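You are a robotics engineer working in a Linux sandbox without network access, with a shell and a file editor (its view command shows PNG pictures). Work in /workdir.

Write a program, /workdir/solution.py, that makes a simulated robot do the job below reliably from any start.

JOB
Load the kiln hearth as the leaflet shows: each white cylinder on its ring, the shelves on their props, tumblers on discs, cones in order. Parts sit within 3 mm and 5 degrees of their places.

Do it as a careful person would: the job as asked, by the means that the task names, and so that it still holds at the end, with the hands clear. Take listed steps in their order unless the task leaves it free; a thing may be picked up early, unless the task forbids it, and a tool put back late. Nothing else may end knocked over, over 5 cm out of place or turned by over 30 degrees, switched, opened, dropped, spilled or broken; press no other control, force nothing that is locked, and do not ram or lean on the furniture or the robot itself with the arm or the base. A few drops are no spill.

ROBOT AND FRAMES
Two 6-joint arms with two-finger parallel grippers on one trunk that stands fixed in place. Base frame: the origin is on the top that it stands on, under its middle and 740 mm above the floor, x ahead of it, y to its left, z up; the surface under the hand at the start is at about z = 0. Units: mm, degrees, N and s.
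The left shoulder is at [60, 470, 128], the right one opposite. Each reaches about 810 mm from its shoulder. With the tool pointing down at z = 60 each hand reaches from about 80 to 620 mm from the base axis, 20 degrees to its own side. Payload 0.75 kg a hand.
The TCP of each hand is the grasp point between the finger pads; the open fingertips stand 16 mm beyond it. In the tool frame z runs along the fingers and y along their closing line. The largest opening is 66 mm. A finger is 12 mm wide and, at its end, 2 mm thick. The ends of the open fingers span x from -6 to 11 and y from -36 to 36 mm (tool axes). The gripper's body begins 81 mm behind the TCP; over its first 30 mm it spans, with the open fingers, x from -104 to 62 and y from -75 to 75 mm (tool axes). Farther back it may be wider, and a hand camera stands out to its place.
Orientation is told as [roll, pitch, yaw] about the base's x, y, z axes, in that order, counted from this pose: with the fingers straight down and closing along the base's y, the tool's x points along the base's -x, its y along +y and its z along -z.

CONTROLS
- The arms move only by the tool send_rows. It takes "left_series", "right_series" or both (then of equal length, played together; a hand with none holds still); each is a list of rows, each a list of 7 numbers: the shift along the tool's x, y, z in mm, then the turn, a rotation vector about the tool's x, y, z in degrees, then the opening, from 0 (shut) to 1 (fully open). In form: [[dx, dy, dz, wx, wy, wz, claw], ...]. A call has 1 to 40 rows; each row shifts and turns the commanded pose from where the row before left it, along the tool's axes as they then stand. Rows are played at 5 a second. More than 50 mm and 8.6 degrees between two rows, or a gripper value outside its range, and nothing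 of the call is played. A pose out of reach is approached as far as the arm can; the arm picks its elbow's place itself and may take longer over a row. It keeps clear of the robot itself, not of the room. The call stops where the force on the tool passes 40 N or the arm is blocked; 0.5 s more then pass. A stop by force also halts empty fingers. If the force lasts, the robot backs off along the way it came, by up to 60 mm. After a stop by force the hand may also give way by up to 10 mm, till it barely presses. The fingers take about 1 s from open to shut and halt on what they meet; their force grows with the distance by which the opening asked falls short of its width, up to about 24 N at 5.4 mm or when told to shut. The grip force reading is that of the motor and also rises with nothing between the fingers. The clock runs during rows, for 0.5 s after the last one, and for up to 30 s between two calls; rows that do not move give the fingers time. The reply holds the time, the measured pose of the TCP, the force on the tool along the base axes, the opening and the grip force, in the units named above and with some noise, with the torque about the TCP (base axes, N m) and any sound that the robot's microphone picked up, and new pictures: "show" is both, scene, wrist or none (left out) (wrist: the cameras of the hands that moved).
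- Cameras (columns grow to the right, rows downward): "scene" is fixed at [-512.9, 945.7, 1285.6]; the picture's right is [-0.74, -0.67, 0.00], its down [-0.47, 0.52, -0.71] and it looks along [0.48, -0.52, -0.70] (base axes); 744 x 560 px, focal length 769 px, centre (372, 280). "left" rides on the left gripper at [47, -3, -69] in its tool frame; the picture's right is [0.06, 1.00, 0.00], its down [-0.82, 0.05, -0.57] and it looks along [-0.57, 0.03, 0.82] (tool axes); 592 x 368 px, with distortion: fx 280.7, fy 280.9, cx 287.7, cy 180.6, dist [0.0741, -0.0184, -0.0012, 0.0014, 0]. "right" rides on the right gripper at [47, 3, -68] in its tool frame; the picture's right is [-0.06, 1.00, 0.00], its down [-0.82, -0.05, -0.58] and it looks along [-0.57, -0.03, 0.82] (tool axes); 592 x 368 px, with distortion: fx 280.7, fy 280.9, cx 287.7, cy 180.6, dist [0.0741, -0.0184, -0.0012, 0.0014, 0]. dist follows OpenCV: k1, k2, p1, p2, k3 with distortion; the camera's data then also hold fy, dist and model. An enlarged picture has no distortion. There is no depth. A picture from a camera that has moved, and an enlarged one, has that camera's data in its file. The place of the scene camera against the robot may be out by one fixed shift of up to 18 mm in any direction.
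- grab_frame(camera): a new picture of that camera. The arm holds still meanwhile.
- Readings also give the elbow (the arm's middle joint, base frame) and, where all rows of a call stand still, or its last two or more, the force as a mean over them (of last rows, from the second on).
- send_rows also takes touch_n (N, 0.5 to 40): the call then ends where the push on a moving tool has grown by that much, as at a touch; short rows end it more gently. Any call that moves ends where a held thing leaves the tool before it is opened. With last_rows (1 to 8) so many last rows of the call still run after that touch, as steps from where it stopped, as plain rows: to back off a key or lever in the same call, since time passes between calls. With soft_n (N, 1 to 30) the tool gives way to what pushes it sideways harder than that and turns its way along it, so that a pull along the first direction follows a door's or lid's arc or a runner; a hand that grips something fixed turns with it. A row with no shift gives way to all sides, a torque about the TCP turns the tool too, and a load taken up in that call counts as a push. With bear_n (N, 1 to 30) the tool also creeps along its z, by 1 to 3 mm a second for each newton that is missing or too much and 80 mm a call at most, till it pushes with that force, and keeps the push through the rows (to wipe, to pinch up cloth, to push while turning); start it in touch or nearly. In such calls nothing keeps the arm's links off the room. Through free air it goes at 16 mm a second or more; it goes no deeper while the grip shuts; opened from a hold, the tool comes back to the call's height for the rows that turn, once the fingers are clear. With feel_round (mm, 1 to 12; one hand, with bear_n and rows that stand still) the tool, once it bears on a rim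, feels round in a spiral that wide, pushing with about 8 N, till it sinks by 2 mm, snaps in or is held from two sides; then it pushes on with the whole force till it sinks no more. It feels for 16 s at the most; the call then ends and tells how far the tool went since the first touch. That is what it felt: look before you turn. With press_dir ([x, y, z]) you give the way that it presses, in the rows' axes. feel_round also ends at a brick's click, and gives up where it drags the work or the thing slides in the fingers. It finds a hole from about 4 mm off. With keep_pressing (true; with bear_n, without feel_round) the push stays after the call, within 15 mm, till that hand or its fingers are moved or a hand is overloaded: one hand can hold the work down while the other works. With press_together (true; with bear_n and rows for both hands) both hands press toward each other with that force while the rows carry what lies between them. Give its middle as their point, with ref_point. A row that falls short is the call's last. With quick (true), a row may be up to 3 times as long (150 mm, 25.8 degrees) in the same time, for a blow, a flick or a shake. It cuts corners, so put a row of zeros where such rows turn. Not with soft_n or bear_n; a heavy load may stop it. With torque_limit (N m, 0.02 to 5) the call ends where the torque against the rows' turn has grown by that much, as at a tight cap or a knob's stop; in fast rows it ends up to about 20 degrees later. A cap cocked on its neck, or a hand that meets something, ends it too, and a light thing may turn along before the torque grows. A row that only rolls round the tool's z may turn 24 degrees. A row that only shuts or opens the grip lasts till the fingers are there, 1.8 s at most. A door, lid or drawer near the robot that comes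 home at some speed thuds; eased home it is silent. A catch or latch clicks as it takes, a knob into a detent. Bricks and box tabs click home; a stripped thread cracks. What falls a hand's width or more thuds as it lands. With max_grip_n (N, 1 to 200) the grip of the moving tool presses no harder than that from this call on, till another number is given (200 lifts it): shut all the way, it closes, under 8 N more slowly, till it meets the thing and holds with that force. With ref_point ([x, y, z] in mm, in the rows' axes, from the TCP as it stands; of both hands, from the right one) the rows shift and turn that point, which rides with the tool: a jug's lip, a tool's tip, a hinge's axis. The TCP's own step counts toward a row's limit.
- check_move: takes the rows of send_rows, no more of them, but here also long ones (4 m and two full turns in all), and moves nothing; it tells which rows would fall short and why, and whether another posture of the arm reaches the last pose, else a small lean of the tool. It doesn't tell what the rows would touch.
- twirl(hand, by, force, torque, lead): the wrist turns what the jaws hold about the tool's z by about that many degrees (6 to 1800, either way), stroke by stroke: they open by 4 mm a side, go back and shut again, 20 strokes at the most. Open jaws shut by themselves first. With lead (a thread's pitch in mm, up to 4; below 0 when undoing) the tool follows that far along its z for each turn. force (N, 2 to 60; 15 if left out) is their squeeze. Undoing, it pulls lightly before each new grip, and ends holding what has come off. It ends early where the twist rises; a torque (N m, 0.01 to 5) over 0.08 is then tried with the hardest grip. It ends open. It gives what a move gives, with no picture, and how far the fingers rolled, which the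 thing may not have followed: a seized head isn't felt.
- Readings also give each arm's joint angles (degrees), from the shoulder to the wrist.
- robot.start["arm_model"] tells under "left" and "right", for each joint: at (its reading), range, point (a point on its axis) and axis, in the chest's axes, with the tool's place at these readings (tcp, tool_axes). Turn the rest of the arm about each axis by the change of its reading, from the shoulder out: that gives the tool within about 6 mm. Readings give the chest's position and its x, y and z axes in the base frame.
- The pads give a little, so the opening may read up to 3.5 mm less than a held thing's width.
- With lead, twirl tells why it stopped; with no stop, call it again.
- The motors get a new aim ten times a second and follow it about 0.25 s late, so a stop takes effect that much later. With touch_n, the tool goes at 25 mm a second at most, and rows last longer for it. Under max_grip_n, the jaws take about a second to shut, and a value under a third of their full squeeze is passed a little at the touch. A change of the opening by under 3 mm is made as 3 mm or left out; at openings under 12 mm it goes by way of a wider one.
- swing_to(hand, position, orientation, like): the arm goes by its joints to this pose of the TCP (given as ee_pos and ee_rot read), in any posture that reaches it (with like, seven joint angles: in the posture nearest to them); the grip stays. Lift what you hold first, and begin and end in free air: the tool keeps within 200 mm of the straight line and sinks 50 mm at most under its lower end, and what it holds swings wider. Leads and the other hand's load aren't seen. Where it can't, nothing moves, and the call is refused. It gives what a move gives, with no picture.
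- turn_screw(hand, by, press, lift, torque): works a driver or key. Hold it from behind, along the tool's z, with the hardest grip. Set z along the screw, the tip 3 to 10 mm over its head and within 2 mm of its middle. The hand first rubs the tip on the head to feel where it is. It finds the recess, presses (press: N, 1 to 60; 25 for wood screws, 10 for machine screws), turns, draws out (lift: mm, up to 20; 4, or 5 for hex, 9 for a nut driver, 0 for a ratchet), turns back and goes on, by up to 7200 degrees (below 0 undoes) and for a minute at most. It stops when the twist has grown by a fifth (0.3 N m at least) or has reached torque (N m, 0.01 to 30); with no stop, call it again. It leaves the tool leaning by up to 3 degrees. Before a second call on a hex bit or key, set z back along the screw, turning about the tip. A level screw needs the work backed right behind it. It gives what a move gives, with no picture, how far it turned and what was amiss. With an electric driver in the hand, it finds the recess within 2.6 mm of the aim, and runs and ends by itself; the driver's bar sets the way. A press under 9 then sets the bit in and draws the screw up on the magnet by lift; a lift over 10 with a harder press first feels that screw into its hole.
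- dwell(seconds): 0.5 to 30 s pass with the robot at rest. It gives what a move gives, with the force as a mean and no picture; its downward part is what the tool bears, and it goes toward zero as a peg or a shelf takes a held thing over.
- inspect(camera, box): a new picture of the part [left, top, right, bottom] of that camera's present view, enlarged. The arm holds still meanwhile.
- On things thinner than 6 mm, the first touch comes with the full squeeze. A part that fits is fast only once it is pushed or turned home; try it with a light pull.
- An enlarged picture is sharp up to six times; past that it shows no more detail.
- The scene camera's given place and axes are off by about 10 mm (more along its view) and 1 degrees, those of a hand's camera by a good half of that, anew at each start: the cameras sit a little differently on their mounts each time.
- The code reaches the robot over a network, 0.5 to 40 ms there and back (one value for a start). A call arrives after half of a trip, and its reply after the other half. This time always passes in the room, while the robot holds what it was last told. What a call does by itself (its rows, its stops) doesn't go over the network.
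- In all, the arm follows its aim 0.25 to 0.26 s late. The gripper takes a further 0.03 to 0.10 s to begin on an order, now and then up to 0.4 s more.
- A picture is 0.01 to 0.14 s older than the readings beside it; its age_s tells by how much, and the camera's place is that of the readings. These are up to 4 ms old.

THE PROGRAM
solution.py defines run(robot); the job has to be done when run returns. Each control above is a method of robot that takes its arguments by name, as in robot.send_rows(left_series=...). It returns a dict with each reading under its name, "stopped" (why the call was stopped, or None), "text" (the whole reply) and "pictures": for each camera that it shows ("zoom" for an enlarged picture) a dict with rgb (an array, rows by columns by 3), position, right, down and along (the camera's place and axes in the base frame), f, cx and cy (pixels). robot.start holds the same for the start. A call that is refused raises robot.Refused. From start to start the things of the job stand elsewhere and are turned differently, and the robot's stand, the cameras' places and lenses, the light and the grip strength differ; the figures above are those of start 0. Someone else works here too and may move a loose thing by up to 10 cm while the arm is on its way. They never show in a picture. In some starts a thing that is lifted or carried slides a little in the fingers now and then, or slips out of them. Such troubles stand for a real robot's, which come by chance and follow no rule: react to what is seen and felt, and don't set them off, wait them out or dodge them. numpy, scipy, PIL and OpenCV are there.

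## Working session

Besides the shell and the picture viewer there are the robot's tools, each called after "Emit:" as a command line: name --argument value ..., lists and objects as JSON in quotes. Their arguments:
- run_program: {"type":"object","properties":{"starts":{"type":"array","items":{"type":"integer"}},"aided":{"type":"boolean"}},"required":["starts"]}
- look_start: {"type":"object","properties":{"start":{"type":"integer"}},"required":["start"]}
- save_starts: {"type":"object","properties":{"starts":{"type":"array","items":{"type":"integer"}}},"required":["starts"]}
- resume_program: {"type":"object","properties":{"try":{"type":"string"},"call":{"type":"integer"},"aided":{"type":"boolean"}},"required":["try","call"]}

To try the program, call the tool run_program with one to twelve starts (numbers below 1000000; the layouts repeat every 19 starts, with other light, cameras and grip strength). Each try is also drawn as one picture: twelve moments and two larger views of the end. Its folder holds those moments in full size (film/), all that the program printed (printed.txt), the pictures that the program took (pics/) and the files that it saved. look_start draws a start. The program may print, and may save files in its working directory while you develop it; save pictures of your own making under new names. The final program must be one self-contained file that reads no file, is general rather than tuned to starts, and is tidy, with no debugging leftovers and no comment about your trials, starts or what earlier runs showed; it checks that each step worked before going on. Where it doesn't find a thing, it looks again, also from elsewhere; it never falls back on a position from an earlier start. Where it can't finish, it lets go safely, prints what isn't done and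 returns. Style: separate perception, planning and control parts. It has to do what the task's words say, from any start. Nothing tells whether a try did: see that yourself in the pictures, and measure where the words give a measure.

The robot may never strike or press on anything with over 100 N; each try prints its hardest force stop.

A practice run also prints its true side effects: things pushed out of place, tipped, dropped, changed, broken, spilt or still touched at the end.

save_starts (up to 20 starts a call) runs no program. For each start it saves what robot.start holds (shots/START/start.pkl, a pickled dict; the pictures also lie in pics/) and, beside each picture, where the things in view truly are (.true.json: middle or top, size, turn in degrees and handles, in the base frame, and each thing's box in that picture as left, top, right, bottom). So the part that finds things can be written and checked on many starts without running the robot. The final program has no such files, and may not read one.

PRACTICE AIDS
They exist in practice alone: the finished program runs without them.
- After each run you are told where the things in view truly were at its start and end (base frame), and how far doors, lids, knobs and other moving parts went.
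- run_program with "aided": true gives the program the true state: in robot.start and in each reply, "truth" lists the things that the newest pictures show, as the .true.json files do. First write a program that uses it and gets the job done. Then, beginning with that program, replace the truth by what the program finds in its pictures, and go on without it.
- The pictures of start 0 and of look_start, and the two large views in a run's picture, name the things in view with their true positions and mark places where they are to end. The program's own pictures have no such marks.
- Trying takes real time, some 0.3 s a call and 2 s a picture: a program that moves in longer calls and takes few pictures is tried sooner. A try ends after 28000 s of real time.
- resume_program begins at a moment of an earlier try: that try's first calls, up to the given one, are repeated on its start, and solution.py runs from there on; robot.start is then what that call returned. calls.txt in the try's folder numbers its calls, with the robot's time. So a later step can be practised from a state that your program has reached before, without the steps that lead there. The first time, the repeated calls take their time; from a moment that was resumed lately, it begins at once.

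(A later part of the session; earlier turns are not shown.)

```bash
cd /workdir; sed -n 15,90p src/b1_robot.py; cat src/c_vision.py
```

```text
FLANGE = make_pose(turn(Y * 90), X * 95)
USABLE_JOINTS = np.array([[-58, -85, 26, -115, 14, -165], [75.5, 64, 165, 115, 118, 165]], float)
CAMERA_PLACE = np.array([47.0, -2.8, -68.5])   # the left hand's camera in its tool's frame, as drawn
PARKS = np.array([*([waist, lean, bend, 0, 105, 0] for lean, bend in ((-45, 115), (-25, 95))
                    for waist in (0, 20, -20, 40)),
                  [0, -62, 150, 0, 25, 0], [-40, -45, 145, 0, 25, 0], [-20, 22, 60, 0, 105, 0], [0, -10, 70, 0, 25, 0]])


def shoulder(side):
    return np.array([60.0, 470.0 * side, 128.0])


def axis_turns(axis, angles):
    """Poses that turn about a coordinate axis."""
    i, j = (axis + 1) % 3, (axis + 2) % 3
    poses = np.tile(np.eye(4), (*np.shape(angles), 1, 1))
    poses[..., i, i] = poses[..., j, j] = np.cos(np.radians(angles))
    poses[..., j, i] = np.sin(np.radians(angles))
    poses[..., i, j] = -poses[..., j, i]
    return poses


def joint_signs(side):
    return np.array([-side, 1, 1, -side, 1, -side])


def link_frames(side, joints):
    """The poses of the six links and of the tool, for one or many rows of joint angles."""
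    angles = joints * joint_signs(side) - [0, 0, 90, 0, 0, 0]
    frames = [make_pose(position=shoulder(side))]
    for index, (axis, step) in enumerate(zip(JOINT_AXES, JOINT_STEPS)):
        link = axis_turns(axis, angles[..., index])
        link[..., :3, 3] = step
        frames.append(frames[-1] @ link)
    return np.stack([*frames[1:], frames[-1] @ FLANGE], axis=-3)


def solve_joints(side, tools):
    """The joint angles, elbow up and wrist bent down, for one or many tool poses; NaN where out of reach."""
    x, y, z = np.moveaxis(tools[..., :3, 3] - WRIST * tools[..., :3, 2] - shoulder(side), -1, 0)
    cosine = (x * x + y * y + z * z - UPPER_ARM ** 2 - FOREARM ** 2) / (2 * UPPER_ARM * FOREARM)
    bend = np.arccos(np.where(np.abs(cosine) < 1, cosine, np.nan))
    lean = np.arctan2(np.hypot(x, y), z) - np.arctan2(FOREARM * np.sin(bend), UPPER_ARM + FOREARM * cosine)
    waist, lean, bend = np.degrees([np.arctan2(y, x), lean, bend])
    forearm = axis_turns(2, waist) @ axis_turns(1, lean + bend - 90)
    wrist = np.swapaxes(forearm[..., :3, :3], -1, -2) @ tools[..., :3, :3] @ FLANGE[:3, :3].T
    twist, pitch, roll = np.degrees([np.arctan2(wrist[..., 1, 0], -wrist[..., 2, 0]),
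                                     np.arccos(np.clip(wrist[..., 0, 0], -1, 1)),
                                     np.arctan2(wrist[..., 0, 1], wrist[..., 0, 2])])
    return np.stack([waist, lean - ELBOW_CRANK, bend + ELBOW_CRANK, twist, pitch, roll], -1) * joint_signs(side)


def joint_room(joints):
    """The least angle that any joint has left within its usable range; negative outside of it."""
    room = np.minimum(joints - USABLE_JOINTS[0], USABLE_JOINTS[1] - joints).min(-1)
    return np.nan_to_num(room, nan=-90.0)


class ArmModel:
    """Where an arm's tool and camera truly are, given the angles that its motors read.

    The errors are: six joint offsets, six joint sags, the base's twist and the camera mount's twist.
    """

    SPREAD = np.array([3] * 6 + [0.01, 0.5, 0.5, 0.5, 0.5, 0.01] + [4, 4, 3, 0.5, 0.5, 0.5] + [5] * 3 + [0.7] * 3)

    def __init__(self, side, mount, errors=np.zeros(24)):
        self.side, self.given_mount, self.errors = side, mount, errors
        self.base = motion(errors[12:18], shoulder(side) * [1, 1, 0])
        self.mount = mount @ motion(errors[18:], np.zeros(3))

    def moved(self, shift):
        """The same model with a correction in the base frame."""
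        model = copy.copy(self)
        model.base = shift @ self.base
        return model


# ======================================================================================================
# Perception: pictures and the fitting of models to their edges
# ======================================================================================================

FAINT_EDGE = 0.022     # change of colour per pixel, as a share of the brightness, at which an edge begins to count
TENSOR_UNIT = np.float32(2e-6)
EDGE_ERROR = 0.9       # pixels; generous, since the errors of neighbouring samples are alike


def camera_pose(picture):
    left, _, right = np.linalg.svd(np.column_stack([picture["right"], picture["down"], picture["along"]]))
    return make_pose(left @ right, picture["position"])


def sample(image, pixels):
    """The image's values at rows of pixels."""
    return cv2.remap(image, pixels.astype(np.float32), None, cv2.INTER_LINEAR, borderMode=cv2.BORDER_CONSTANT)


class View:
    """An undistorted picture with its camera's pose and the robot's own bodies that may block it."""

    def __init__(self, picture, pose, blockers=(), neutral=(0.0, 0.0)):
        self.rgb = np.asarray(picture["rgb"], np.uint8)
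        self.focal = float(picture["f"])
        self.centre = np.array([picture["cx"], picture["cy"]]) - 0.5
        self.size = np.array(self.rgb.shape[1::-1])
        self.pose = pose
        self.blockers = list(blockers)
        self.neutral = np.array(neutral)
        colour = cv2.GaussianBlur(self.rgb.astype(np.float32), (0, 0), 0.8)
        self.grey = cv2.cvtColor(colour, cv2.COLOR_RGB2GRAY).astype(np.uint8)
        level = 8 * (cv2.blur(self.grey.astype(np.float32), (7, 7)) + 40)[..., None]
        dx, dy = (cv2.Sobel(colour, cv2.CV_32F, *order) / level for order in ((1, 0), (0, 1)))
        tensor = cv2.GaussianBlur(np.dstack([dot(dx, dx), dot(dx, dy), dot(dy, dy)]), (0, 0), 0.8)
        largest = np.maximum(np.maximum(tensor[..., :1], tensor[..., 2:]) / TENSOR_UNIT / 32000, 1)
        self.tensor = np.round(tensor / TENSOR_UNIT / largest).astype(np.int16)
        self.blanked = np.zeros_like(self.grey)
        self.charts = {}

    @property
    def eye(self):
        return self.pose[:3, 3]

    def move(self, pose):
        """Correct a hand camera's pose; the fingers go along."""
        shift, self.pose = pose @ inverse(self.pose), pose
        self.blockers = [Body(body.shape, shift @ body.pose) for body in self.blockers]

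    @cached_property
    def clear(self):
        """A coarse map of the picture: 1 where the robot does not block it."""
        columns, rows = (np.linspace(0, size, size // 6, endpoint=False) + 3 for size in self.size)
        pixels = np.stack(np.meshgrid(columns, rows), -1)
        ground = self.on_level(pixels.reshape(-1, 2), 0.0)
        blocked = np.any([body.hides(ground, self.eye, 1.5) for body in self.blockers] + [ground[:, 0] > 1e4], axis=0)
        return (~blocked).reshape(pixels.shape[:2]).astype(np.float32)

    def project(self, points):
        """Pixels and depths of points."""
        local = (points - self.eye) @ self.pose[:3, :3]
        return self.focal * local[..., :2] / np.maximum(local[..., 2:], 1.0) + self.centre, local[..., 2]

    def rays(self, pixels):
        flat = (np.asarray(pixels, float) - self.centre) / self.focal
        return np.concatenate([flat, np.ones_like(flat[..., :1])], -1) @ self.pose[:3, :3].T

    def on_level(self, pixels, z):
        rays = self.rays(pixels)
        return self.eye + rays * ((z - self.eye[2]) / np.minimum(rays[..., 2:], -1e-3))

    def contains(self, points, border=3):
        pixels, depth = self.project(points)
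        return (depth > 20) & np.all((pixels > border) & (pixels < self.size - 1 - border), axis=-1)

    def open_to(self, points, others):
        """Like sees, but quick and rough for many points near the table."""
        seen = self.contains(points)
        cells = (self.project(points[seen])[0] / self.size * self.clear.shape[::-1]).astype(int)
        seen[seen] = self.clear[cells[:, 1], cells[:, 0]] > 0
        for body in others:
            seen[seen] = ~body.hides(points[seen], self.eye, 0.0)
        return seen

    def sees(self, points, others=(), margin=1.0):
        seen = self.contains(points)
        for body in [*self.blockers, *others]:
            if seen.any():
                seen[seen] = ~body.hides(points[seen] + 2.5 * margin * unit(self.eye - points[seen]), self.eye, margin)
        return seen

    def tints(self, points):
        """The colours at points in the picture, whatever their brightness and the camera's cast; NaN in glare."""
        columns, rows = np.round(self.project(points)[0]).astype(int).T
        rgb = sum(self.rgb[rows + i, columns + j].astype(np.float32) for i in (-1, 1) for j in (-1, 1))
        logs = np.log(rgb / 4 + 8)
        return np.where(rgb[:, 1:2] > 4 * 232, np.nan, logs[:, [0, 2]] - logs[:, [1]] - self.neutral)

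    def edge_normals(self, points, tangents):
        """Pixels of edge points, the edges' normals in the picture, and the pixels moved per mm of shift."""
        pixels, depth = self.project(points)
        step = unit(self.project(points + 0.1 * tangents)[0] - pixels)
        normals = step[..., ::-1] * [1, -1]
        inward = -dot(normals, pixels - self.centre)[..., None] / self.focal
        gain = np.concatenate([normals, inward], -1) * (self.focal / np.maximum(depth, 1.0))[..., None]
        return pixels, normals, gain @ self.pose[:3, :3].T

    def edge_strength(self, pixels, normals):
        """How strongly the colour changes along the normals (and not across them) at rows of pixels."""
        nx, ny = normals[:, :1], normals[:, 1:]
        xx, xy, yy = np.moveaxis(sample(self.tensor, pixels) * TENSOR_UNIT, -1, 0)
        across = nx * nx * xx + 2 * nx * ny * xy + ny * ny * yy
        return np.sqrt(np.maximum(4 * across - 3 * (xx + yy), 0))


@dataclass
class Edges:
    """Edge samples in the base frame."""
    points: np.ndarray
    tangents: np.ndarray
    bright: np.ndarray
    splits: np.ndarray
    weights: np.ndarray


def visible_edges(view, bodies, others=(), shift=np.eye(4)):
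    """The edge samples of the bodies, moved by the shift, that the view shows; those seen end on count less."""
    moved = [Body(body.shape, shift @ body.pose) for body in bodies]
    found = []
    for body in moved:
        eye = transform(inverse(body.pose), view.eye)
        points, *directions, weights = body.shape.edges_seen_from(eye)
        weights = weights * np.minimum(1.6 * np.linalg.norm(cross(directions[0], unit(eye - points)), axis=1), 1)
        keep = (weights > 0) & view.contains(transform(body.pose, points))
        if len(body.shape.solids) > 1 and keep.any():
            lifted = points[keep] + 0.5 * unit(eye - points[keep])
            keep[keep] = ~np.any([solid.blocks(lifted, eye, -0.8) for solid in body.shape.solids], axis=0)
        if keep.any():
            keep[keep] = view.sees(transform(body.pose, points[keep]), [*others, *(b for b in moved if b is not body)])
        found.append([transform(body.pose, points[keep]), *(d[keep] @ body.pose[:3, :3].T for d in directions),
                      weights[keep]])
    return Edges(*(np.concatenate(column) for column in zip(*found)))


def blank_edges(view, bodies, others, width=0.8):
    """Blank the edges of known bodies in a view, lest they be taken for those of another part."""
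    for body in bodies:
        edges = visible_edges(view, [body], [other for other in [*bodies, *others] if other is not body])
        if len(edges.points):
            ends = edges.points[:, None] + edges.tangents[:, None] * [[-0.55], [0.55]] * body.shape.spacing
            pixels, depth = view.project(ends)
            stroke = int(max(4.0, (width + edges.splits.any()) * view.focal / depth.mean()))
            cv2.polylines(view.blanked, list(np.round(8 * pixels).astype(np.int32)), False, 1, stroke, shift=3)


def match_edges(view, edges, shift, reach):
    """For each sample: the pixels to the likeliest edge within the reach (mm), how sure that is, and its weight."""
    points, rotation = transform(shift, edges.points), shift[:3, :3]
    pixels, normals, gain = view.edge_normals(points, edges.tangents @ rotation.T)
    spread = np.clip(0.5 * reach * np.linalg.norm(gain, axis=1), 1.0, 30.0)[:, None]
    span = int(2 * spread.max()) + 2
    offsets = np.arange(-span, span + 1.0)
    rows = pixels[:, None] + offsets[:, None] * normals[:, None]
    splits = dot(gain, edges.splits @ rotation.T)[:, None]
    if splits.any():
        pair = sum(view.edge_strength(rows + side * (splits * normals)[:, None], normals) for side in (1, -1))
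        strength = pair / (1 + np.exp(-0.5 * splits ** 2))
    else:
        strength = view.edge_strength(rows, normals)
    brighter = np.sign(dot(gain, edges.bright @ rotation.T))[:, None]
    before, middle, after = strength[:, :-2], strength[:, 1:-1], strength[:, 2:]
    peaks = (middle > before) & (middle >= after) & (np.abs(offsets[1:-1]) < 2 * spread + 1)
    grey = sample(view.grey, rows).astype(float)
    free = sample(view.blanked, rows) == 0
    peaks &= (brighter * (grey[:, 2:] - grey[:, :-2]) >= 0) & free[:, 1:-1]
    rating = peaks * middle ** 0.7 * np.exp(-0.5 * (offsets[1:-1] / spread) ** 2)
    best = np.arange(len(points)), rating.argmax(1)
    curve = np.minimum(before[best] - 2 * middle[best] + after[best], -1e-9)
    distance = offsets[1:-1][best[1]] + np.clip(0.5 * (before[best] - after[best]) / curve, -0.5, 0.5)
    sure = peaks[best] * middle[best] ** 2 / (middle[best] ** 2 + FAINT_EDGE ** 2)
    return points, gain, distance, sure, spread[:, 0], edges.weights * free[:, span]


@dataclass
class Fit:
    """The motion that brings models onto the pictures, and how well the pictures bear it out."""
    shift: np.ndarray
    pivot: np.ndarray
    information: np.ndarray
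    evidence: float   # the weight of the edge samples that were found in the pictures
    expected: float   # the weight of those that should show

    @property
    def support(self):
        return self.evidence / max(self.expected, 1e-6)

    @property
    def merit(self):
        """The evidence for the models, less that against them."""
        return self.evidence - 0.35 * self.expected


def register(views, bodies, pivot, spread, reach, others=(), start=np.eye(4), play=0.2):
    """Find the rigid motion of the bodies that best lays their edges on those in the views.

    The spread says how far the motion may be expected to go: six standard deviations or their covariance.
    The play says by how many mm the views and the models may disagree.
    """
    spread = np.asarray(spread, float)
    prior = np.diag(spread ** -2.0) if spread.ndim == 1 else np.linalg.inv(spread)
    twist = twist_between(np.eye(4), start, pivot)
    reaches = [reach * 0.6 ** i for i in range(12) if reach * 0.6 ** i > 3 * play] + [3 * play, 2.5 * play]
    for stage, reach in enumerate(reaches):
        shift = motion(twist, pivot)
        if stage in (0, len(reaches) // 2):
            seen = [(view, visible_edges(view, bodies, others, shift)) for view in views]
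            seen, seen_at = [(view, edges) for view, edges in seen if len(edges.points)], inverse(shift)
        if not seen:
            return Fit(start, pivot, np.zeros((6, 6)), 0.0, 0.0)
        matches = [match_edges(view, edges, shift @ seen_at, reach) for view, edges in seen]
        points, gain, distance, sure, width, weights = (np.concatenate(column) for column in zip(*matches))
        jacobian = np.hstack([gain, np.radians(cross(points - pivot - twist[:3], gain))])
        noise = np.maximum(EDGE_ERROR, play * np.linalg.norm(gain, axis=1))
        step = np.zeros(6)
        for narrowing in (1.5, 0.8, 0.6, 0.5):
            miss = (distance - jacobian @ step) / np.maximum(narrowing * width, 0.7)
            trust = weights * sure / (1 + miss ** 2) ** 2 / noise ** 2
            information = jacobian.T @ (jacobian * trust[:, None])
            step = np.linalg.solve(information + prior, jacobian.T @ (trust * distance) - prior @ twist)
        twist = np.concatenate([twist[:3] + step[:3], turn_vector(turn(step[3:]) @ turn(twist[3:]))])
    agree = weights * sure * np.exp(-0.5 * ((distance - jacobian @ step) / (1.2 * noise)) ** 2)
    return Fit(motion(twist, pivot), pivot, information, agree.sum(), weights.sum())


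DIRECTIONS = 12


def edge_chart(view, cell):
    """Per edge direction and cell of pixels: how far the picture speaks for (+) or against (-) an edge there."""
    if "powers" not in view.charts:
        angles = np.arange(DIRECTIONS) * np.pi / DIRECTIONS
        mixes = np.column_stack([8 * np.cos(angles) ** 2 - 7, 8 * np.sin(2 * angles), 8 * np.sin(angles) ** 2 - 7])
        view.charts["powers"] = [cv2.transform(view.tensor, mix[None]) * (view.blanked == 0) for mix in mixes]
    if cell not in view.charts:
        layers = []
        for power in view.charts["powers"]:
            power = cv2.dilate(power, np.ones((cell, cell), np.uint8), anchor=(0, 0))[::cell, ::cell]
            power = np.maximum(power, 0) * TENSOR_UNIT
            layer = power / (power + FAINT_EDGE ** 2)
            layer = np.maximum(layer, 0.6 * cv2.dilate(layer, np.ones((3, 3), np.uint8)))
            layers.append(layer - 0.6 * cv2.blur(layer, (11, 11)) - 0.2)
        chart = np.array(layers)
        chart *= 100 * cv2.resize(view.clear, chart.shape[:0:-1], interpolation=cv2.INTER_AREA)
        view.charts[cell] = np.pad(np.round(chart).astype(np.int8), ((0, 0), (1, 1), (1, 1)))
    return view.charts[cell]


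def rate_poses(view, shape, poses, offsets, step, lifts=0.0):
    """The evidence in one view for the shape at each pose (rows) moved by each offset (columns).

    Each of these may also be raised by a lift of its own; those whose lift is NaN are left out.
    """
    rotations, positions = poses[:, :3, :3], poses[:, :3, 3]
    ratings, depth = np.zeros((len(poses), len(offsets)), np.float32), view.project(positions.mean(0))[1]
    if depth < 40:
        return ratings
    cell = int(np.clip(round(step * view.focal / depth), 2, 24))
    chart = edge_chart(view, cell)
    eyes = np.einsum("kji,kj->ki", rotations, view.eye - positions)
    points, tangents, _, _, weights = shape.edges_seen_from(eyes)
    strongest = np.argsort(-weights, axis=1, kind="stable")[:, :int((weights > 0).sum(1).max())]
    weights = np.take_along_axis(weights, strongest, 1).astype(np.float32)
    points = np.take_along_axis(points, strongest[..., None], 1) @ rotations.transpose(0, 2, 1) + positions[:, None]
    normals = view.edge_normals(points, tangents[strongest] @ rotations.transpose(0, 2, 1))[1]
    layers = np.round(np.arctan2(normals[..., 1], normals[..., 0]) / np.pi * DIRECTIONS).astype(np.int32) % DIRECTIONS
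    local, moves, up = ((v @ view.pose[:3, :3]).astype(np.float32) for v in (points - view.eye, offsets, Z))
    origin = ((view.centre + 0.5) / cell + 1).astype(np.float32)
    _, height, width = chart.shape
    for index, lift in enumerate(np.broadcast_to(np.float32(lifts), ratings.shape)):
        tried = np.flatnonzero(~np.isnan(lift))
        x, y, z = local[index].T[:, None] + (moves[tried] + lift[tried, None] * up).T[..., None]
        scale = np.float32(view.focal / cell) / np.maximum(z, 10)
        column = (x * scale + origin[0]).clip(0, width - 1).astype(np.int32)
        row = (y * scale + origin[1]).clip(0, height - 1).astype(np.int32)
        found = chart.ravel().take((layers[index] * height + row) * width + column)
        ratings[index, tried] = found.astype(np.float32) @ weights[index] / 100
    return ratings
```

```bash
cd /workdir; cat src/d2_finder.py
```

```text
# ======================================================================================================
# Perception: finding the fixtures and the parts
# ======================================================================================================

WORKTOP = (np.array([340.0, 0.0]), 390.0, 760.0)   # the middle and the half sizes of the area to search
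GRID = 3.0
WARM = unit([1.0, -1.0])   # how the light from the boards tints what lies in the shade
SEARCH_ORDER = [[SHELF, DISC, GREEN, BLUE, *CONES, TILE], [WIDE, MEDIUM, NARROW, PROP], [PLAQUE]]


def balance_colours(views):
    """Take the commonest colour on the table, in the views of one camera, as its neutral grey."""
    grid = level_grid(*WORKTOP, 12)
    tints = np.vstack([view.tints(grid[view.sees(grid)]) + view.neutral for view in views])
    tints = tints[np.isfinite(tints[:, 0])]
    neutral = np.median(tints, 0)
    for width in (0.15, 0.08, 0.05, 0.05):
        neutral = np.average(tints, 0, np.exp(-(np.linalg.norm(tints - neutral, axis=1) / width) ** 4) + 1e-9)
    for view in views:
        view.neutral = neutral
    return neutral


def likeness(tints, kind):
    """How well colours match a kind's, from 0 to 1; the light may make it paler, and the shade warmer."""
    miss, spread = tints - kind.tint, 0.08 + kind.mottle
    miss = miss - np.clip(miss @ WARM, 0, 0.1 * kind.vivid)[:, None] * WARM
    paler = miss @ unit(kind.tint)
    square = (dot(miss, miss) - paler ** 2) / spread ** 2 + (paler / (spread + 0.25 * np.linalg.norm(kind.tint))) ** 2
    return np.nan_to_num(np.exp(-0.5 * square), nan=0.1 if kind.vivid else 0.7)


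def colour_match(views, thing, others):
    """How well the pictures show the part's colour where it is supposed to be, and, if it is vivid, round about."""
    solid = thing.shape.solids[-1]
    points = transform(thing.pose, solid.centre + 0.7 * (solid.surface[::3] - solid.centre))
    within, round_about = [], []
    for view in views:
        within += list(likeness(view.tints(points[view.sees(points, others)]), thing.kind))
        if thing.kind.vivid:
            halo = (points[::2, None] + polygon(12, 4) @ view.pose[:3, :2].T).reshape(-1, 3)
            halo = halo[view.contains(halo) & ~thing.hides(2 * halo - view.eye, view.eye, 3.0)]
            round_about += list(likeness(view.tints(halo), thing.kind))
    return np.mean(within or 0.0), np.mean(round_about or 0.0)


def showing(views, body, others=(), most=8):
    """The views that show the body best."""
    points = transform(body.pose, body.shape.thinned(24).samples[:, :3])
    near = [view for view in views if view.contains(points).any()]
    worth = np.array([view.sees(points, others).mean() * (view.focal / np.linalg.norm(view.eye - body.position)) ** 0.5
                      for view in near])
    return [near[index] for index in np.argsort(-worth)[:most] if worth[index] > 0]


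class Scan:
    """A shape's turns, tried at a patch of places in some views, and the evidence for each."""

    def __init__(self, shape, poses, places, step, views, coverage=1.0):
        middle = places.mean(0)
        self.shape, self.step, self.views, self.weights = shape, step, views, (coverage + 0.7) ** -0.8
        self.poses, self.offsets = shifted(poses, middle), places - middle
        self.ratings = np.zeros((len(poses), len(places)))


def run_scans(views, scans):
    for view in views:
        for scan in scans:
            if view in scan.views:
                scan.ratings += scan.weights * rate_poses(view, scan.shape, scan.poses, scan.offsets, scan.step)
        for cell in [cell for cell in view.charts if cell == "powers" or cell < 4]:
            del view.charts[cell]


def patches(places, size):
    """The places' indices, grouped by their level and by squares of the size."""
    keys = np.floor(places / [size, size, 1]) @ [1, 1e3, 1e6]
    return [np.flatnonzero(keys == key) for key in np.unique(keys)]


def best_poses(scans, count, apart):
    """The best rated poses of the scans that lie apart from each other."""
    if not scans:
        return []
    poses = np.concatenate([shifted(scan.poses[scan.ratings.argmax(0)], scan.offsets) for scan in scans])
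    ratings = np.concatenate([scan.ratings.max(0) for scan in scans])
    return [poses[column] for _, column in best_ratings(ratings[None], poses[:, :3, 3], count, apart)]


def find_fixtures(views, wanted, hearth):
    """The level poses of large things, each given as its shape and the middle of the area where it may be."""
    poses = np.array([flat_pose(0, 0, 0, yaw) for yaw in np.arange(-12, 13, 3)])
    scans = []
    for shape, middle in wanted:
        grid, thin = level_grid(middle, 140, 220, 8.0), shape.thinned(180)
        near = showing(views, Body(shape, flat_pose(*middle)), most=24)
        scans.append([Scan(thin, poses, grid[patch], 8.0, near) for patch in patches(grid, 150)])
    run_scans(views, sum(scans, []))
    found = []
    for (shape, _), own in zip(wanted, scans):
        trials = [Body(shape, pose) for pose in best_poses(own, 4, 14)]
        fits = [register(showing(views, body, most=20), [body], body.position, (15, 15, 1, 0.2, 0.2, 3), 9, [hearth],
                         play=0.7) for body in trials]
        fit, body = max(zip(fits, trials), key=lambda pair: pair[0].merit)
        pose = fit.shift @ body.pose
        found.append((Body(shape, flat_pose(*pose[:2, 3], 0, yaw_of(pose))), fit))
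    return found


def resting_places(grid, supports):
    """The points of a level grid, raised to the top of what lies there; both levels near an edge."""
    places, covered = [], np.zeros(len(grid), bool)
    tops = [(transform(body.pose, solid.corners)[:, 2].max(), body, solid) for body in supports
            for solid in body.shape.solids if np.ptp(solid.corners, axis=0)[:2].min() > 28]
    for top, body, solid in sorted(tops, key=lambda entry: -entry[0]):
        inside = transform(inverse(body.pose), grid)
        inside[:, 2] = solid.centre[2]
        planes = solid.planes[np.abs(solid.planes[:, 2]) < 0.5]
        depth = (inside @ planes[:, :3].T + planes[:, 3]).max(1)
        places.append(grid[~covered & (depth < 5)] + Z * round(top))
        covered |= depth < -5
    return np.vstack([*places, grid[~covered]])


def busy(views, places):
    """Which places have edges near them in most views, unlike the bare table."""
    votes, seen = np.zeros(len(places)), np.zeros(len(places))
    for view in views:
        inside = np.flatnonzero(view.contains(places))
        if len(inside):
            pixels, depth = view.project(places[inside])
            edged = ((view.tensor[::2, ::2, 0] + view.tensor[::2, ::2, 2] * 1.0) * TENSOR_UNIT > FAINT_EDGE ** 2)
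            free = cv2.distanceTransform((~edged).astype(np.uint8), cv2.DIST_L2, 3)
            columns, rows = (pixels / 2).astype(int).T
            votes[inside] += 2 * free[rows, columns] * depth / view.focal < 30
            seen[inside] += 1
    return votes > 0.6 * seen


def rest_scans(views, kind, down, places, sights):
    """Scans for a kind lying with one direction down, at those places where its colour shows."""
    rest = kind.resting(down, 0, 0, 0, 0)
    extent = np.ptp(transform(rest, kind.shape.corners), axis=0)
    step = 2 * GRID if np.sort(extent)[1] > 40 else GRID
    stride = min(20, np.degrees(3 * step / extent[:2].max()))
    poses = np.array([kind.resting(down, 0, 0, 0, yaw) for yaw in kind.yaws(down, stride)])
    keep = np.all(np.round(places[:, :2] / GRID) % round(step / GRID) == 0, axis=1)
    places, sights = places[keep], sights[:, keep]
    if kind is SHELF and down is kind.rests[0]:
        racked = places[:, 2] == BOARD_TOP
        places, sights = places[racked] + Z * (SLAT_TOP - BOARD_TOP), sights[:, racked]
    votes, seen = np.zeros(len(places)), np.zeros(len(places))
    for view, sight in zip(views, sights):
        inside = np.flatnonzero(sight)
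        inside = inside[view.contains(places[inside] + rest[:3, 3])]
        votes[inside] += likeness(view.tints(places[inside] + rest[:3, 3]), kind) > 0.2
        seen[inside] += 1
    likely = votes > 0.3 * seen
    places, sights, thin = places[likely], sights[:, likely], kind.shape.thinned(100)
    scans = []
    for patch in patches(places, 100):
        if kind is SHELF:
            near = showing(views, Body(thin, shifted(rest, places[patch].mean(0))))
            scans.append(Scan(thin, poses, places[patch], step, near))
            continue
        shares = sights[:, patch].mean(1)
        chosen = [index for index in np.argsort(-shares) if shares[index] > 0.15]
        chosen = chosen[:np.searchsorted(np.cumsum(shares[chosen]), 4.5) + 1]
        scans.append(Scan(thin, poses, places[patch], step, [views[index] for index in chosen],
                          sights[chosen][:, patch].sum(0)))
    return scans


@dataclass
class Candidate:
    part: Part
    fit: Fit
    likeness: float   # of the colour within its outline
    blending: float   # the same round about it: high among the folds of a cloth of its colour

    @property
    def colour(self):
        return self.likeness - self.blending

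    @property
    def credible(self):
        return self.fit.support > 0.45 and self.colour > 0.35 and self.fit.evidence > 25

    @property
    def plain(self):
        return self.credible and self.fit.support > 0.66


def examine(views, thing, others, reach=6.0, play=0.6):
    """Fit a part to the views: as it would lie on a level, or leaning if that fits clearly better."""
    views = showing(views, thing, others)

    def fit_from(start, sink, lean):
        return register(views, [thing], thing.position, (8, 8, sink, lean, lean, 12), reach, others, start, play)

    fit = fit_from(np.eye(4), 1.5, 0.8)
    if fit.support > 0.17 and thing.kind is not SHELF:
        leaning = fit_from(fit.shift, 5, 10)
        if leaning.merit > fit.merit + 0.05 * fit.evidence:
            level = motion(twist_between(np.eye(4), leaning.shift, thing.position) * [1, 1, 0, 0, 0, 1], thing.position)
            fit = max(fit, fit_from(level, 1.5, 0.8), key=lambda f: f.merit)
            fit = leaning if leaning.merit > fit.merit + 0.05 * fit.evidence else fit
    found = part(thing.kind, fit.shift @ thing.pose)
    return Candidate(found, fit, *colour_match(views, found, others))


def overlap(a, b, depth=4.0):
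    """Whether two bodies reach into each other, or a part has sunk into a fixture."""
    if not isinstance(b, Part):
        return b.distance(a.position[None])[0] < -2 or b.distance(a.corners).min() < -8
    if np.linalg.norm(a.position - b.position) > a.shape.bounds[1] + b.shape.bounds[1] + 20:
        return False
    if {a.kind, b.kind} - {*CONES} == {PLAQUE} and abs(a.position[2] - b.position[2]) > 22:   # a cone in its socket
        return False
    inner = [np.vstack([transform(body.pose, s.centre + (s.surface - s.centre) * share)
                        for s in body.shape.solids for share in (1.0, 0.5, 0.0)]) for body in (a, b)]
    thin = min(np.ptp(s.corners, axis=0).min() for body in (a, b) for s in body.shape.solids)
    return min(a.distance(inner[1]).min(), b.distance(inner[0]).min()) < -min(depth, 0.4 * thin)


def blends_in(views, thing, others):
    within, round_about = colour_match(showing(views, thing, others), thing, others)
    return round_about > max(0.2, 0.45 * within)


def ranked_candidates(views, kind, scans, count, others):
    """Examine a kind's best rated poses till so many are plainly there or the tries are used up."""
    candidates = []
    for pose in best_poses(scans, 100, 12):
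        plain = [candidate.part for candidate in candidates if candidate.plain]
        if len(plain) >= count or len(candidates) >= 2 * count + 3:
            break
        guess, known = part(kind, pose), [*others, *plain]
        if not any(overlap(guess, body, 9.0) for body in plain) and not blends_in(views, guess, known):
            first = examine(views, guess, known)
            rivals = [examine(views, twin, known, reach) for twin in twins(first.part, known) for reach in (3.0, 6.0)
                      if first.fit.support > 0.35]
            candidates.append(max([first, *rivals], key=lambda candidate: candidate.fit.merit))
    return candidates


def best_explanation(views, candidates, missing, others):
    """The credible candidates that explain the most without reaching into each other."""
    chosen = []
    for candidate in sorted(candidates, key=lambda c: -c.fit.merit * c.colour):
        kind, known = candidate.part.kind, [*others, *(c.part for c in chosen)]
        if candidate.fit.support > 0.3 and sum(c.part.kind is kind for c in chosen) < missing[kind]:
            if not any(overlap(candidate.part, body) for body in known):
                if not candidate.plain:
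                    candidate = examine(views, candidate.part, known, 3.0)
                if candidate.credible:
                    chosen.append(candidate)
    return chosen


def find_parts(views, missing, hints, grid, supports, others):
    """Look for the missing parts (a count for each kind) among the other bodies: as hinted, and over a grid of places.

    What is plainly seen in its usual way of lying is accepted first, which narrows the search for the rest.
    """
    places = resting_places(grid, supports)
    places = places[np.min([body.distance(places + 4 * Z) for body in others if body not in supports], axis=0) > 0]
    places = places[busy(views, places + 10 * Z)]
    tall = [body for body in others if body.shape is LEAFLET]
    sights = np.array([view.open_to(places + 20 * Z, tall) for view in views])
    found, doubtful, lacking = [], [examine(views, hint, others) for hint in hints], dict(missing)
    for rank, group in itertools.product(range(max(len(kind.rests) for kind in missing)), SEARCH_ORDER):
        kinds = [kind for kind in group if lacking.get(kind) and rank < len(kind.rests)]
        if kinds:
            known = [*others, *(candidate.part for candidate in found)]
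            free = np.all([c.part.distance(places + 4 * Z) > 3 for c in found] + [places[:, 2] >= 0], axis=0)
            scans = {kind: rest_scans(views, kind, kind.rests[rank], places[free], sights[:, free]) for kind in kinds}
            run_scans(views, sum(scans.values(), []))
            fresh = [c for kind in kinds for c in ranked_candidates(views, kind, scans[kind], lacking[kind], known)]
            chosen = best_explanation(views, doubtful + fresh, lacking, known)
            doubtful = [candidate for candidate in chosen if not candidate.plain]
            for candidate in chosen:
                if candidate.plain:
                    found.append(candidate)
                    lacking[candidate.part.kind] -= 1
    return found + doubtful


def find_clutter(views, known, table):
    """Bodies for whatever else lies on the table: the space that is coloured, not grey, in every view of it."""
    step, levels = 10.0, (12, 28, 44, 60, 76)
    grid = level_grid(*WORKTOP, step)
    grid = grid[table.distance(grid - 20 * Z) < -9]
    points = np.vstack([grid + Z * level for level in levels])
    points = points[np.min([body.distance(points) for body in known], axis=0) > 10]
    votes, seen = np.zeros(len(points)), np.zeros(len(points))
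    for view in views:
        explained = np.zeros(view.size[::-1], np.uint8)
        for corners in (transform(body.pose, solid.corners) for body in known for solid in body.shape.solids):
            pixels, depth = view.project(corners)
            if depth.min() > 10:
                cv2.fillConvexPoly(explained, cv2.convexHull(pixels.astype(np.int32)), 1)
        explained = cv2.dilate(explained, np.ones((9, 9), np.uint8))
        inside = np.flatnonzero(view.open_to(points, ()))
        pixels = view.project(points[inside])[0]
        on_table = table.distance(view.on_level(pixels, -20)) < 0
        coloured = np.linalg.norm(np.nan_to_num(view.tints(points[inside])), axis=1) > 0.3
        counts = ~explained[tuple(pixels.astype(int).T[::-1])].astype(bool) & (on_table | ~coloured)
        votes[inside] += coloured & counts
        seen[inside] += counts
    points = points[(votes >= 2) & (votes > 0.85 * seen)]
    if len(points) < 2:
        return []
    groups = fcluster(linkage(points), 1.7 * step, "distance")
    cell = block((-step, -step, -16), (step, step, 12)).corners
    heaps = [points[groups == group] for group in np.unique(groups)]
    return [Body(solids_shape(Solid((heap[:, None] + cell).reshape(-1, 3))), np.eye(4))
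            for heap in heaps if len(heap) >= 12 and heap[:, 2].min() <= levels[1]]
```

```bash
cd /workdir; cat src/d3_tracking.py src/g2_survey.py
```

```text
# ======================================================================================================
# Perception: what is known of the table, and keeping it up to date
# ======================================================================================================

UNSURVEYED = Body(solids_shape(block((-100, -900, 0), (900, 900, 110)), block((500, -350, 0), (900, 350, 330)),
                               block((660, -900, 0), (900, 900, 1200)), block((-600, -900, 0), (900, -582, 1200))),
                  np.eye(4))


def nearest_symmetry(kind, pose, other):
    """Of the poses that look the same as the first, the one that is turned least from the other."""
    poses = pose @ kind.symmetries
    best = poses[np.einsum("kij,ij->k", poses[:, :3, :3], other[:3, :3]).argmax()]
    return best if kind.turns else best @ flat_pose(0, 0, 0, yaw_of(inverse(best) @ other))


def seated(thing, slight=2.2):
    """A resting part's pose, rid of the slight tilt and the slight gap to a level that only measuring gave it."""
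    pose, axis = thing.pose, thing.pose[:3, 2] * np.sign(thing.pose[2, 2])
    if angle_between(axis, Z) < (6.0 if thing.kind is SHELF else slight):
        pose = motion(np.append(np.zeros(3), unit(cross(axis, Z)) * angle_between(axis, Z)), thing.position) @ pose
    gap = min(LEVELS[thing.kind] - transform(pose, thing.shape.corners)[:, 2].min(), key=abs)
    return shifted(pose, gap * Z) if abs(gap) < 4.6 else pose


def misplacement(thing, target):
    """How far a part is from a pose: in mm and in degrees."""
    twist = twist_between(nearest_symmetry(thing.kind, target, thing.pose), thing.pose)
    return np.linalg.norm(twist[:3]), np.linalg.norm(twist[3:])


class World:
    """The fixtures, the parts whose places are known, and which of those are loaded."""

    def __init__(self):
        self.hearth = self.table = None
        self.boards, self.fixtures, self.clutter = [], [UNSURVEYED], []
        self.parts, self.loaded, self.forgotten = [], {}, []

    def bodies(self, *without):
        things = [*STAND, *self.fixtures, *self.clutter, *self.boards, self.hearth, *self.parts]
        return [body for body in things if body is not None and body not in without]

    @property
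    def load(self):
        """The hearth, and the loaded parts whose bases are loaded too."""
        return [self.hearth, *(thing for slot, thing in self.loaded.items() if self.loaded.keys() >= {*slot.bases})]

    @property
    def footing(self):
        """The hearth, and the loaded parts that stand right on it."""
        return [self.hearth, *(thing for slot, thing in self.loaded.items() if not slot.bases)]

    @property
    def loose(self):
        return [thing for thing in self.parts if thing not in self.loaded.values()]

    @property
    def supports(self):
        return [*self.boards, *(body for body in self.load if body.shape in (HEARTH, SHELF.shape))]

    @property
    def missing(self):
        counts = {kind: count - sum(thing.kind is kind for thing in self.parts) for kind, count in COUNTS.items()}
        return {kind: count for kind, count in counts.items() if count}

    @property
    def hints(self):
        """The missing parts, as they were last seen."""
        return [thing for thing in self.forgotten[-8:] if thing.kind in self.missing]

    def riders(self, thing):
        """The loaded parts that stay in a part while it is set right."""
        return [other for other in self.loaded.values() if thing.kind is PLAQUE and other.kind in CONES]

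    def places(self, slot):
        """A slot's pose on the hearth, and on the part that it rests on as that truly lies; a socket has only that."""
        on_hearth = self.hearth.pose @ slot.pose
        if len(slot.bases) != 1 or slot.bases[0] not in self.loaded:
            return on_hearth, on_hearth
        base = slot.bases[0]
        on_base = nearest_symmetry(base.kind, self.loaded[base].pose, on_hearth) @ inverse(base.pose) @ slot.pose
        return on_base if slot.depth else on_hearth, on_base

    def target(self, slot):
        return blend(*self.places(slot), 0.5)

    def error(self, slot, thing):
        """The largest share of the tolerance by which a part, or a socket in it, is off a place of the slot."""
        errors = [misplacement(thing, place) / TOLERANCE for place in self.places(slot)]
        if slot.kind in CONES and angle_between(thing.pose[:3, 2], Z) < 0.1:
            return np.max(errors) / 2.5   # upright on its socket's floor, it has less play than the cameras can tell
        if slot.kind is PLAQUE:
            sockets = np.outer(SOCKETS, Y)
            offsets = transform(thing.pose, sockets) - transform(self.hearth.pose @ slot.pose, sockets)
            errors += [[(np.linalg.norm(offsets, axis=1).max() + SOCKET_PLAY) / TOLERANCE[0], 0]]
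        return np.max(errors)

    def trim_clutter(self, margin):
        """Take in the clutter's outlines, which are drawn generously."""
        for body in self.clutter:
            solid = body.shape.solids[0]
            shares = np.maximum(1 - 2 * margin / np.ptp(solid.corners, axis=0), 0.3)
            body.shape = solids_shape(Solid(solid.centre + shares * (solid.corners - solid.centre)))

    def add(self, thing):
        """Note a part, which may have been taken for clutter so far."""
        self.parts.append(thing)
        self.clutter = [body for body in self.clutter if thing.distance(body.shape.solids[0].centre[None])[0] > 10]

    def count_loaded(self, slot, thing):
        self.loaded[slot] = thing
        if slot.kind in CONES:
            thing.pose = nearest_symmetry(thing.kind, self.target(slot), thing.pose)

    def unload(self, thing):
        self.loaded = {slot: other for slot, other in self.loaded.items() if other is not thing}

    def forget(self, thing):
        self.unload(thing)
        self.parts.remove(thing)
        self.forgotten.append(thing)


def tool_spread(tool, spread):
    """The covariance of a twist whose standard deviations are given along a tool's axes."""
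    axes = np.kron(np.eye(2), tool[:3, :3])
    return axes @ np.diag(np.square(spread)) @ axes.T


def fit_held(views, thing, tool, first_grip, others):
    """Fit a part in the fingers: as it lay before, unless it has clearly slid, swung or rolled between them."""
    pivot = transform(tool, PADS)

    def fit_from(twist, spread, reach):
        start = motion(twist, pivot)
        fit = register(views, [Body(thing.shape, start @ thing.pose)], pivot, tool_spread(tool, spread), reach, others)
        fit.shift = fit.shift @ start
        return fit

    loose, slides = (3, 0.7, 3, 1.5, 6, 3), [np.zeros(3), 8 * Z, 16 * Z, 8 * X, -8 * X]
    steady = fit_from(np.zeros(6), (0.03,) * 6, 0.0)
    fits = [fit_from(np.zeros(6), loose, reach) for reach in (1.5, 4.0)]
    fits.append(fit_from(twist_between(np.eye(4), tool @ inverse(thing.pose @ first_grip), pivot), loose, 1.5))
    if thing.kind in CONES:
        fits += [fit_from(np.append(np.zeros(3), roll * thing.pose[:3, 2]), (2, 2, 2, 6, 6, 6), 3.0)
                 for roll in (0, 30, -30)]
    for swings in ((0,), (12, -12), (25, -25), (45, -45), (70, -70)):
        if max(fit.support for fit in [steady, *fits]) < 0.55:
            fits += [fit_from(np.append(tool[:3, :3] @ slide, tool[:3, 1] * swing), loose, 6.0)
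                     for slide in slides for swing in swings]
    moved = max(fits, key=lambda fit: fit.evidence * fit.support ** 2)
    clearly = moved.merit > steady.merit + 3 + 0.12 * steady.expected and moved.support > steady.support + 0.08
    log(f"   held steady {steady.support:.2f}/{steady.evidence:.0f} moved {moved.support:.2f}/{moved.evidence:.0f}", twist_between(np.eye(4), inverse(tool) @ moved.shift @ tool, 9 * Z), "TAKEN" if clearly else "")  # dev
    return moved if clearly else steady


def doubt(fit, spread):
    """The covariance that a fit leaves of a prior one, with a floor for the errors of the models."""
    return np.linalg.inv(fit.information + np.linalg.inv(spread)) + np.diag(np.repeat([0.25, 0.1], 3) ** 2)


def line_up(views, bodies, pivot, spread, reach, others):
    """Correct the pose of a camera by its views of bodies whose places are known."""
    fit = register(views, bodies, pivot, spread, reach, others)
    if fit.support < 0.45:
        fit.shift, fit.information = np.eye(4), np.zeros((6, 6))
    for view in views:
        view.move(inverse(fit.shift) @ view.pose)
    return fit


def fit_resting(views, thing, others, reach):
    """Fit a part at rest: as it is thought to lie, unless it fits as well upright, or clearly better otherwise."""
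    def fit_from(pose, reach, sink, lean):
        spread = (5, 5, sink, lean, lean, 8)
        fit = register(views, [Body(thing.shape, pose)], thing.position, spread, reach, others, play=0.25)
        fit.shift = fit.shift @ pose @ inverse(thing.pose)
        return fit

    tilt = angle_between(thing.pose[:3, 2] * np.sign(thing.pose[2, 2]), Z)
    lean = 0.15 if tilt < 0.5 else 1.0
    best = fit_from(thing.pose, 1.5, 1.0, lean)
    trials = [(thing.pose, 4.0, 1.0, lean, 0.02), (thing.pose, reach, 1.0, lean, 0.05),
              (thing.pose, reach, 3.0, 6.0, 0.14)]
    if 0.5 < tilt < 15:
        trials.append((seated(thing, 15), reach, 1.0, 0.15, -0.02))
    trials += [(twin.pose, 3.0, 1.0, 1.0, 0.05) for twin in twins(thing, others)]
    for *start, margin in trials:
        fit = fit_from(*start)
        if fit.merit > best.merit + margin * best.expected:
            best = fit
    return best


def still_there(views, thing, others):
    """Whether the views leave it likely that a part is at its place; the first view, if clear, refines the place."""
    fits = [register([view], [thing], thing.position, (4, 4, 1.5, 1, 1, 4), 7.0, others, play=0.5) for view in views]
    log(f"     near {thing.kind.name}", *[f"{f.support:.2f}/{f.expected:.0f} {twist_between(thing.pose, f.shift @ thing.pose)[:3]}" for f in fits])  # dev
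    if fits[0].support > 0.66 and fits[0].evidence > 50:
        thing.pose = seated(part(thing.kind, fits[0].shift @ thing.pose))
    telling = [fit for fit in fits if fit.expected > 30]
    return not telling or max(fit.support for fit in telling) > 0.35


def measure_loaded(views, world, slot):
    """Measure a loaded part anew, if the views show enough of it; returns its error, infinite if it is gone."""
    thing = world.loaded[slot]
    others = world.bodies(thing)
    views, pose = showing(views, thing, others), thing.pose
    fit = fit_resting(views, thing, others, 6.0)
    if fit.support < 0.7:
        placed = part(thing.kind, nearest_symmetry(thing.kind, world.target(slot), pose))
        second = fit_resting(views, placed, others, 6.0)
        if second.merit > fit.merit + 0.03 * fit.expected:
            fit, pose = second, placed.pose
    log(f"  check {slot.name} {world.error(slot, part(thing.kind, seated(part(thing.kind, fit.shift @ pose)))):.2f} sup {fit.support:.2f}/{fit.expected:.0f}")  # dev
    if fit.expected > 65:
        if fit.support < 0.43:
            return np.inf
        thing.pose = seated(part(thing.kind, fit.shift @ pose))
    return world.error(slot, thing)


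# ======================================================================================================
# Control: moving the cameras to calibrate them and to find the things
# ======================================================================================================

SURVEY_ROUNDS = [[(200, 480), (200, 250), (350, 340), (500, 250), (520, 480)],
                 [(330, 600), (90, 330), (130, 100), (370, 60), (350, 350), (620, 330), (620, 600)],
                 [(180, 560), (60, 220), (240, 150), (260, 400), (440, 200), (450, 450), (650, 450)]]


class Surveyor:
    def __init__(self, cell):
        self.cell, self.world = cell, cell.world
        self.random, self.searches = np.random.default_rng(0), 0

    def sight_from_scene(self):
        """Find the hearth with the scene camera; while the arms hide it, they are parked in other ways."""
        cell = self.cell
        for rank in range(len(PARKS)):
            for arm in cell.arms:
                cell.park(arm, rank=rank)
            pose, support = find_hearth(cell.scene.tiles(1)[0])
            hearth = Body(HEARTH, pose)
            sighting = support > 0.3 and sight_hearth(cell.scene.view(hearth.corners, 1.3), hearth)
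            if sighting:
                return flat_pose(*pose[:2, 3], 0, yaw_of(pose)), sighting
        raise Trouble("the hearth was not found")

    def sight_from_arm(self, arm, sightings):
        """Look at the hearth from many postures, and refine the arms' models with each look."""
        cell, hearth, seen = self.cell, self.world.hearth, sightings[arm]
        for count in (10, 6, 6):
            target = hearth.position + Z * HEARTH_TOP
            for posture in calibration_postures(arm.model, target, arm.joints, cell.obstacles(arm), count, self.random):
                with contextlib.suppress(Trouble):
                    cell.go(arm, posture)
                sighting = sight_hearth(cell.cameras[arm].view(hearth.corners, 1.1 if len(seen) > 2 else 1.7), hearth)
                if sighting:
                    sighting.joints = arm.joints
                    seen.append(sighting)
                    models, hearth.pose = calibrate([a.model for a in sightings], list(sightings.values()), hearth.pose)
                    for each, model in zip(sightings, models):
                        each.model = model
            log(arm.hand, "sightings", len(seen), np.array([np.linalg.norm(twist_between(arm.model.camera(s.joints), hearth.pose @ s.camera, hearth.position)[:3]) for s in seen]))  # dev
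            if len(seen) >= 8:
                return cell.park(arm)
        raise Trouble(f"the {arm.hand} hand's camera does not see the hearth")

    def calibrate(self):
        """Calibrate the arms and the cameras on the hearth; anew if the hearth was moved meanwhile."""
        cell = self.cell
        for arm in cell.arms:
            arm.anchor()
        pose, sighting = self.sight_from_scene()
        for _ in range(3):
            self.world.hearth, before = Body(HEARTH, pose), sighting
            sightings = {arm: [] for arm in cell.arms}
            with contextlib.suppress(Trouble):
                for arm in cell.arms:
                    self.sight_from_arm(arm, sightings)
            pose, sighting = self.sight_from_scene()
            moved = twist_between(inverse(before.camera), inverse(sighting.camera))
            log("hearth in scene moved", moved)  # dev
            stayed = np.linalg.norm(moved[:2]) < 2 and np.linalg.norm(moved[3:]) < 1
            if stayed and min(map(len, sightings.values())) >= 8:
                cell.scene.pose = place_scene_camera(cell.scene, sighting, self.world.hearth)
                return
        raise Trouble("the cameras could not be calibrated")

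    def look_from_above(self, arm, target, distance, shuffle, slants=(10, 25, 35)):
        """Views of a spot from a near posture; or, with some shuffle (degrees), from one that is less near."""
        cell = self.cell
        postures = viewpoints(arm.model, target, (distance,), slants)
        ways = travel(arm.joints, postures) + self.random.uniform(0, shuffle, len(postures))
        postures = postures[np.argsort(ways)[:80]]
        postures = postures[arm_clearance(arm.model, postures, WIDEST, cell.obstacles(arm)) >= 40]
        cell.make_way(arm)
        for posture in postures[:20:7]:
            with contextlib.suppress(Trouble):
                arm.asked_opening = WIDEST
                cell.go(arm, posture)
                return cell.cameras[arm].tiles(2)
        return []

    def scene_views(self, centres, half):
        """Views of squares round some centres; of those that a parked arm hides, also with that arm swung aside."""
        cell = self.cell
        squares = [np.vstack([level_grid(centre, half, half, half / 4) + z * Z for z in (0, 70)]) for centre in centres]
        views = [cell.scene.view(square, 1.0) for square in squares]
        for arm in cell.arms:
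            unseen = [square[hidden(arm.model, arm.joints, square, cell.scene.pose[:3, 3])] for square in squares]
            again = [square for square, points in zip(squares, unseen) if len(points) > 0.2 * len(square)]
            if again:
                cell.park(arm, [np.vstack(unseen)])
                views += [cell.scene.view(square, 1.0) for square in again]
                cell.park(arm)
        return views

    def survey_views(self, spots, shuffle):
        """For each camera, views of the whole worktop."""
        cell, views = self.cell, {}
        for arm in cell.arms:
            targets = at_height(np.multiply(spots, [1, arm.side]), 20)
            views[cell.cameras[arm]] = [view for target in targets
                                        for view in self.look_from_above(arm, target, 380, shuffle)]
            cell.park(arm)
        views[cell.scene] = self.scene_views(itertools.product((140, 370, 600), np.arange(-2, 3) * 250), 120)
        return views

    def find_missing(self, views, grid):
        """Add the missing parts that the views show to the world; returns those that are not plainly seen."""
        world = self.world
        known = world.bodies(*world.clutter)
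        if len(world.parts) > 5: dump_search('find', views, world, grid=grid[[0, -1]])  # dev
        found = find_parts(views, world.missing, world.hints, grid, world.supports, known) if world.missing else []
        for c in found: log(f"  found {c.part.kind.name} {c.part.position} tilt {angle_between(c.part.pose[:3, 2], Z):.0f} sup {c.fit.support:.2f} col {c.colour:.2f}")  # dev
        for candidate in found:
            candidate.part.pose = seated(candidate.part)
            world.add(candidate.part)
        return [candidate.part for candidate in found if not candidate.plain]

    def survey(self):
        """Find the table, the fixtures, the parts and whatever else lies about."""
        world, by_camera = self.world, self.survey_views(SURVEY_ROUNDS[0], 0)
        for camera, views in by_camera.items():
            camera.neutral = balance_colours(views)
        views = sum(by_camera.values(), [])
        offsets = [(BOARDS[1], 280 * Y), (BOARDS[-1], -280 * Y), (LEAFLET, 160 * X), (TABLETOP, -20 * X)]
        wanted = [(shape, world.hearth.position + offset) for shape, offset in offsets]
        found = find_fixtures(views, wanted, world.hearth)
        log("fixtures", *[f"{b.position[:2]} {yaw_of(b.pose):.1f} {f.support:.2f};" for b, f in found], "hearth", world.hearth.position)  # dev
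        *world.boards, leaflet, world.table = [body for body, _ in found]
        world.fixtures = [leaflet]
        doubtful = self.find_missing(views, level_grid(*WORKTOP, GRID))
        world.clutter = find_clutter(views, world.bodies(), world.table)
        world.fixtures.append(Body(WALLS, world.table.pose))
        for thing in doubtful:
            world.forget(thing)

    def search(self, near):
        """Look for the missing parts round a spot, from two sides; and everywhere, if they aren't plainly there."""
        cell, world = self.cell, self.world
        arm = min(cell.arms, key=lambda each: np.linalg.norm(each.tool[:3, 3] - near))
        target = near * [1, 1, 0] + 30 * Z
        views = [view for shuffle in (0, 150) for view in self.look_from_above(arm, target, 340, shuffle)]
        cell.park(arm)
        views += self.scene_views(rectangle(160, 160, *near[:2]), 90)
        doubtful = self.find_missing(views, level_grid(near[:2], 170, 170, GRID))
        for thing in doubtful:
            world.forget(thing)
        self.search_everywhere(1)
        for thing in doubtful:
            if thing.kind in world.missing:
                world.add(thing)
        self.search_everywhere(1)

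    def search_everywhere(self, rounds):
        """While parts are missing, look over the whole worktop again, each time from elsewhere."""
        for _ in range(rounds):
            if self.world.missing:
                self.searches += 1
                spots, shuffle = SURVEY_ROUNDS[self.searches % len(SURVEY_ROUNDS)], 60 * (self.searches // 2)
                self.find_missing(sum(self.survey_views(spots, shuffle).values(), []), level_grid(*WORKTOP, GRID))

    def views_of_load(self, shuffle):
        """Slanting views from both hands, lined up with the load and then, more truly, with its footing alone."""
        world, views = self.world, []
        middle = np.mean([body.position for body in world.load], axis=0)
        for arm in self.cell.arms:
            own = self.look_from_above(arm, middle, 300, shuffle, (40, 50))
            for bodies, spread, reach in ((world.load, 3.0, 5.0), (world.footing, 1.5, 1.8)):
                line_up(own, bodies, middle, np.repeat([spread, spread / 3], 3), reach, world.bodies(*bodies))
            views += own
            self.cell.park(arm)
        return views

    def follow_hearth(self):
        """Find the hearth anew; its load has gone along with it."""
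        world, cell = self.world, self.cell
        for arm in cell.arms:
            cell.park(arm)
        pose, _ = find_hearth(cell.scene.tiles(1)[0])
        shift = flat_pose(*pose[:2, 3], 0, yaw_of(pose)) @ inverse(world.hearth.pose)
        views, pivot = [cell.scene.view(transform(shift, world.hearth.corners), 1.6)], world.hearth.position
        fits = [register(views, world.load, pivot, (150, 150, 0.1, 0.02, 0.02, 30), reach, start=start)
                for start, reach in ((shift, 4.0), (np.eye(4), 4.0), (np.eye(4), 20.0))]
        shift = max(fits, key=lambda fit: fit.merit).shift
        for body in world.load:
            body.pose = shift @ body.pose

    def review(self, limits):
        """Look the load over. A part that two looks show to be gone or beyond its limit no longer counts as loaded."""
        world, faults = self.world, dict(self.world.loaded)
        for shuffle in (0, 120):
            if faults:
                views = self.views_of_load(shuffle)
                snap("review", views, world.load)  # dev
                errors = {slot: measure_loaded(views, world, slot) for slot in PLAN if slot in faults}
                faults = {slot: error for slot, error in errors.items() if error > limits[slot]}
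        for slot, error in faults.items():
            log("FAULT", slot.name, f"{error:.2f}")  # dev
            (world.unload if error < np.inf else world.forget)(world.loaded[slot])
        if np.inf in faults.values():
            self.search(world.hearth.position)
```

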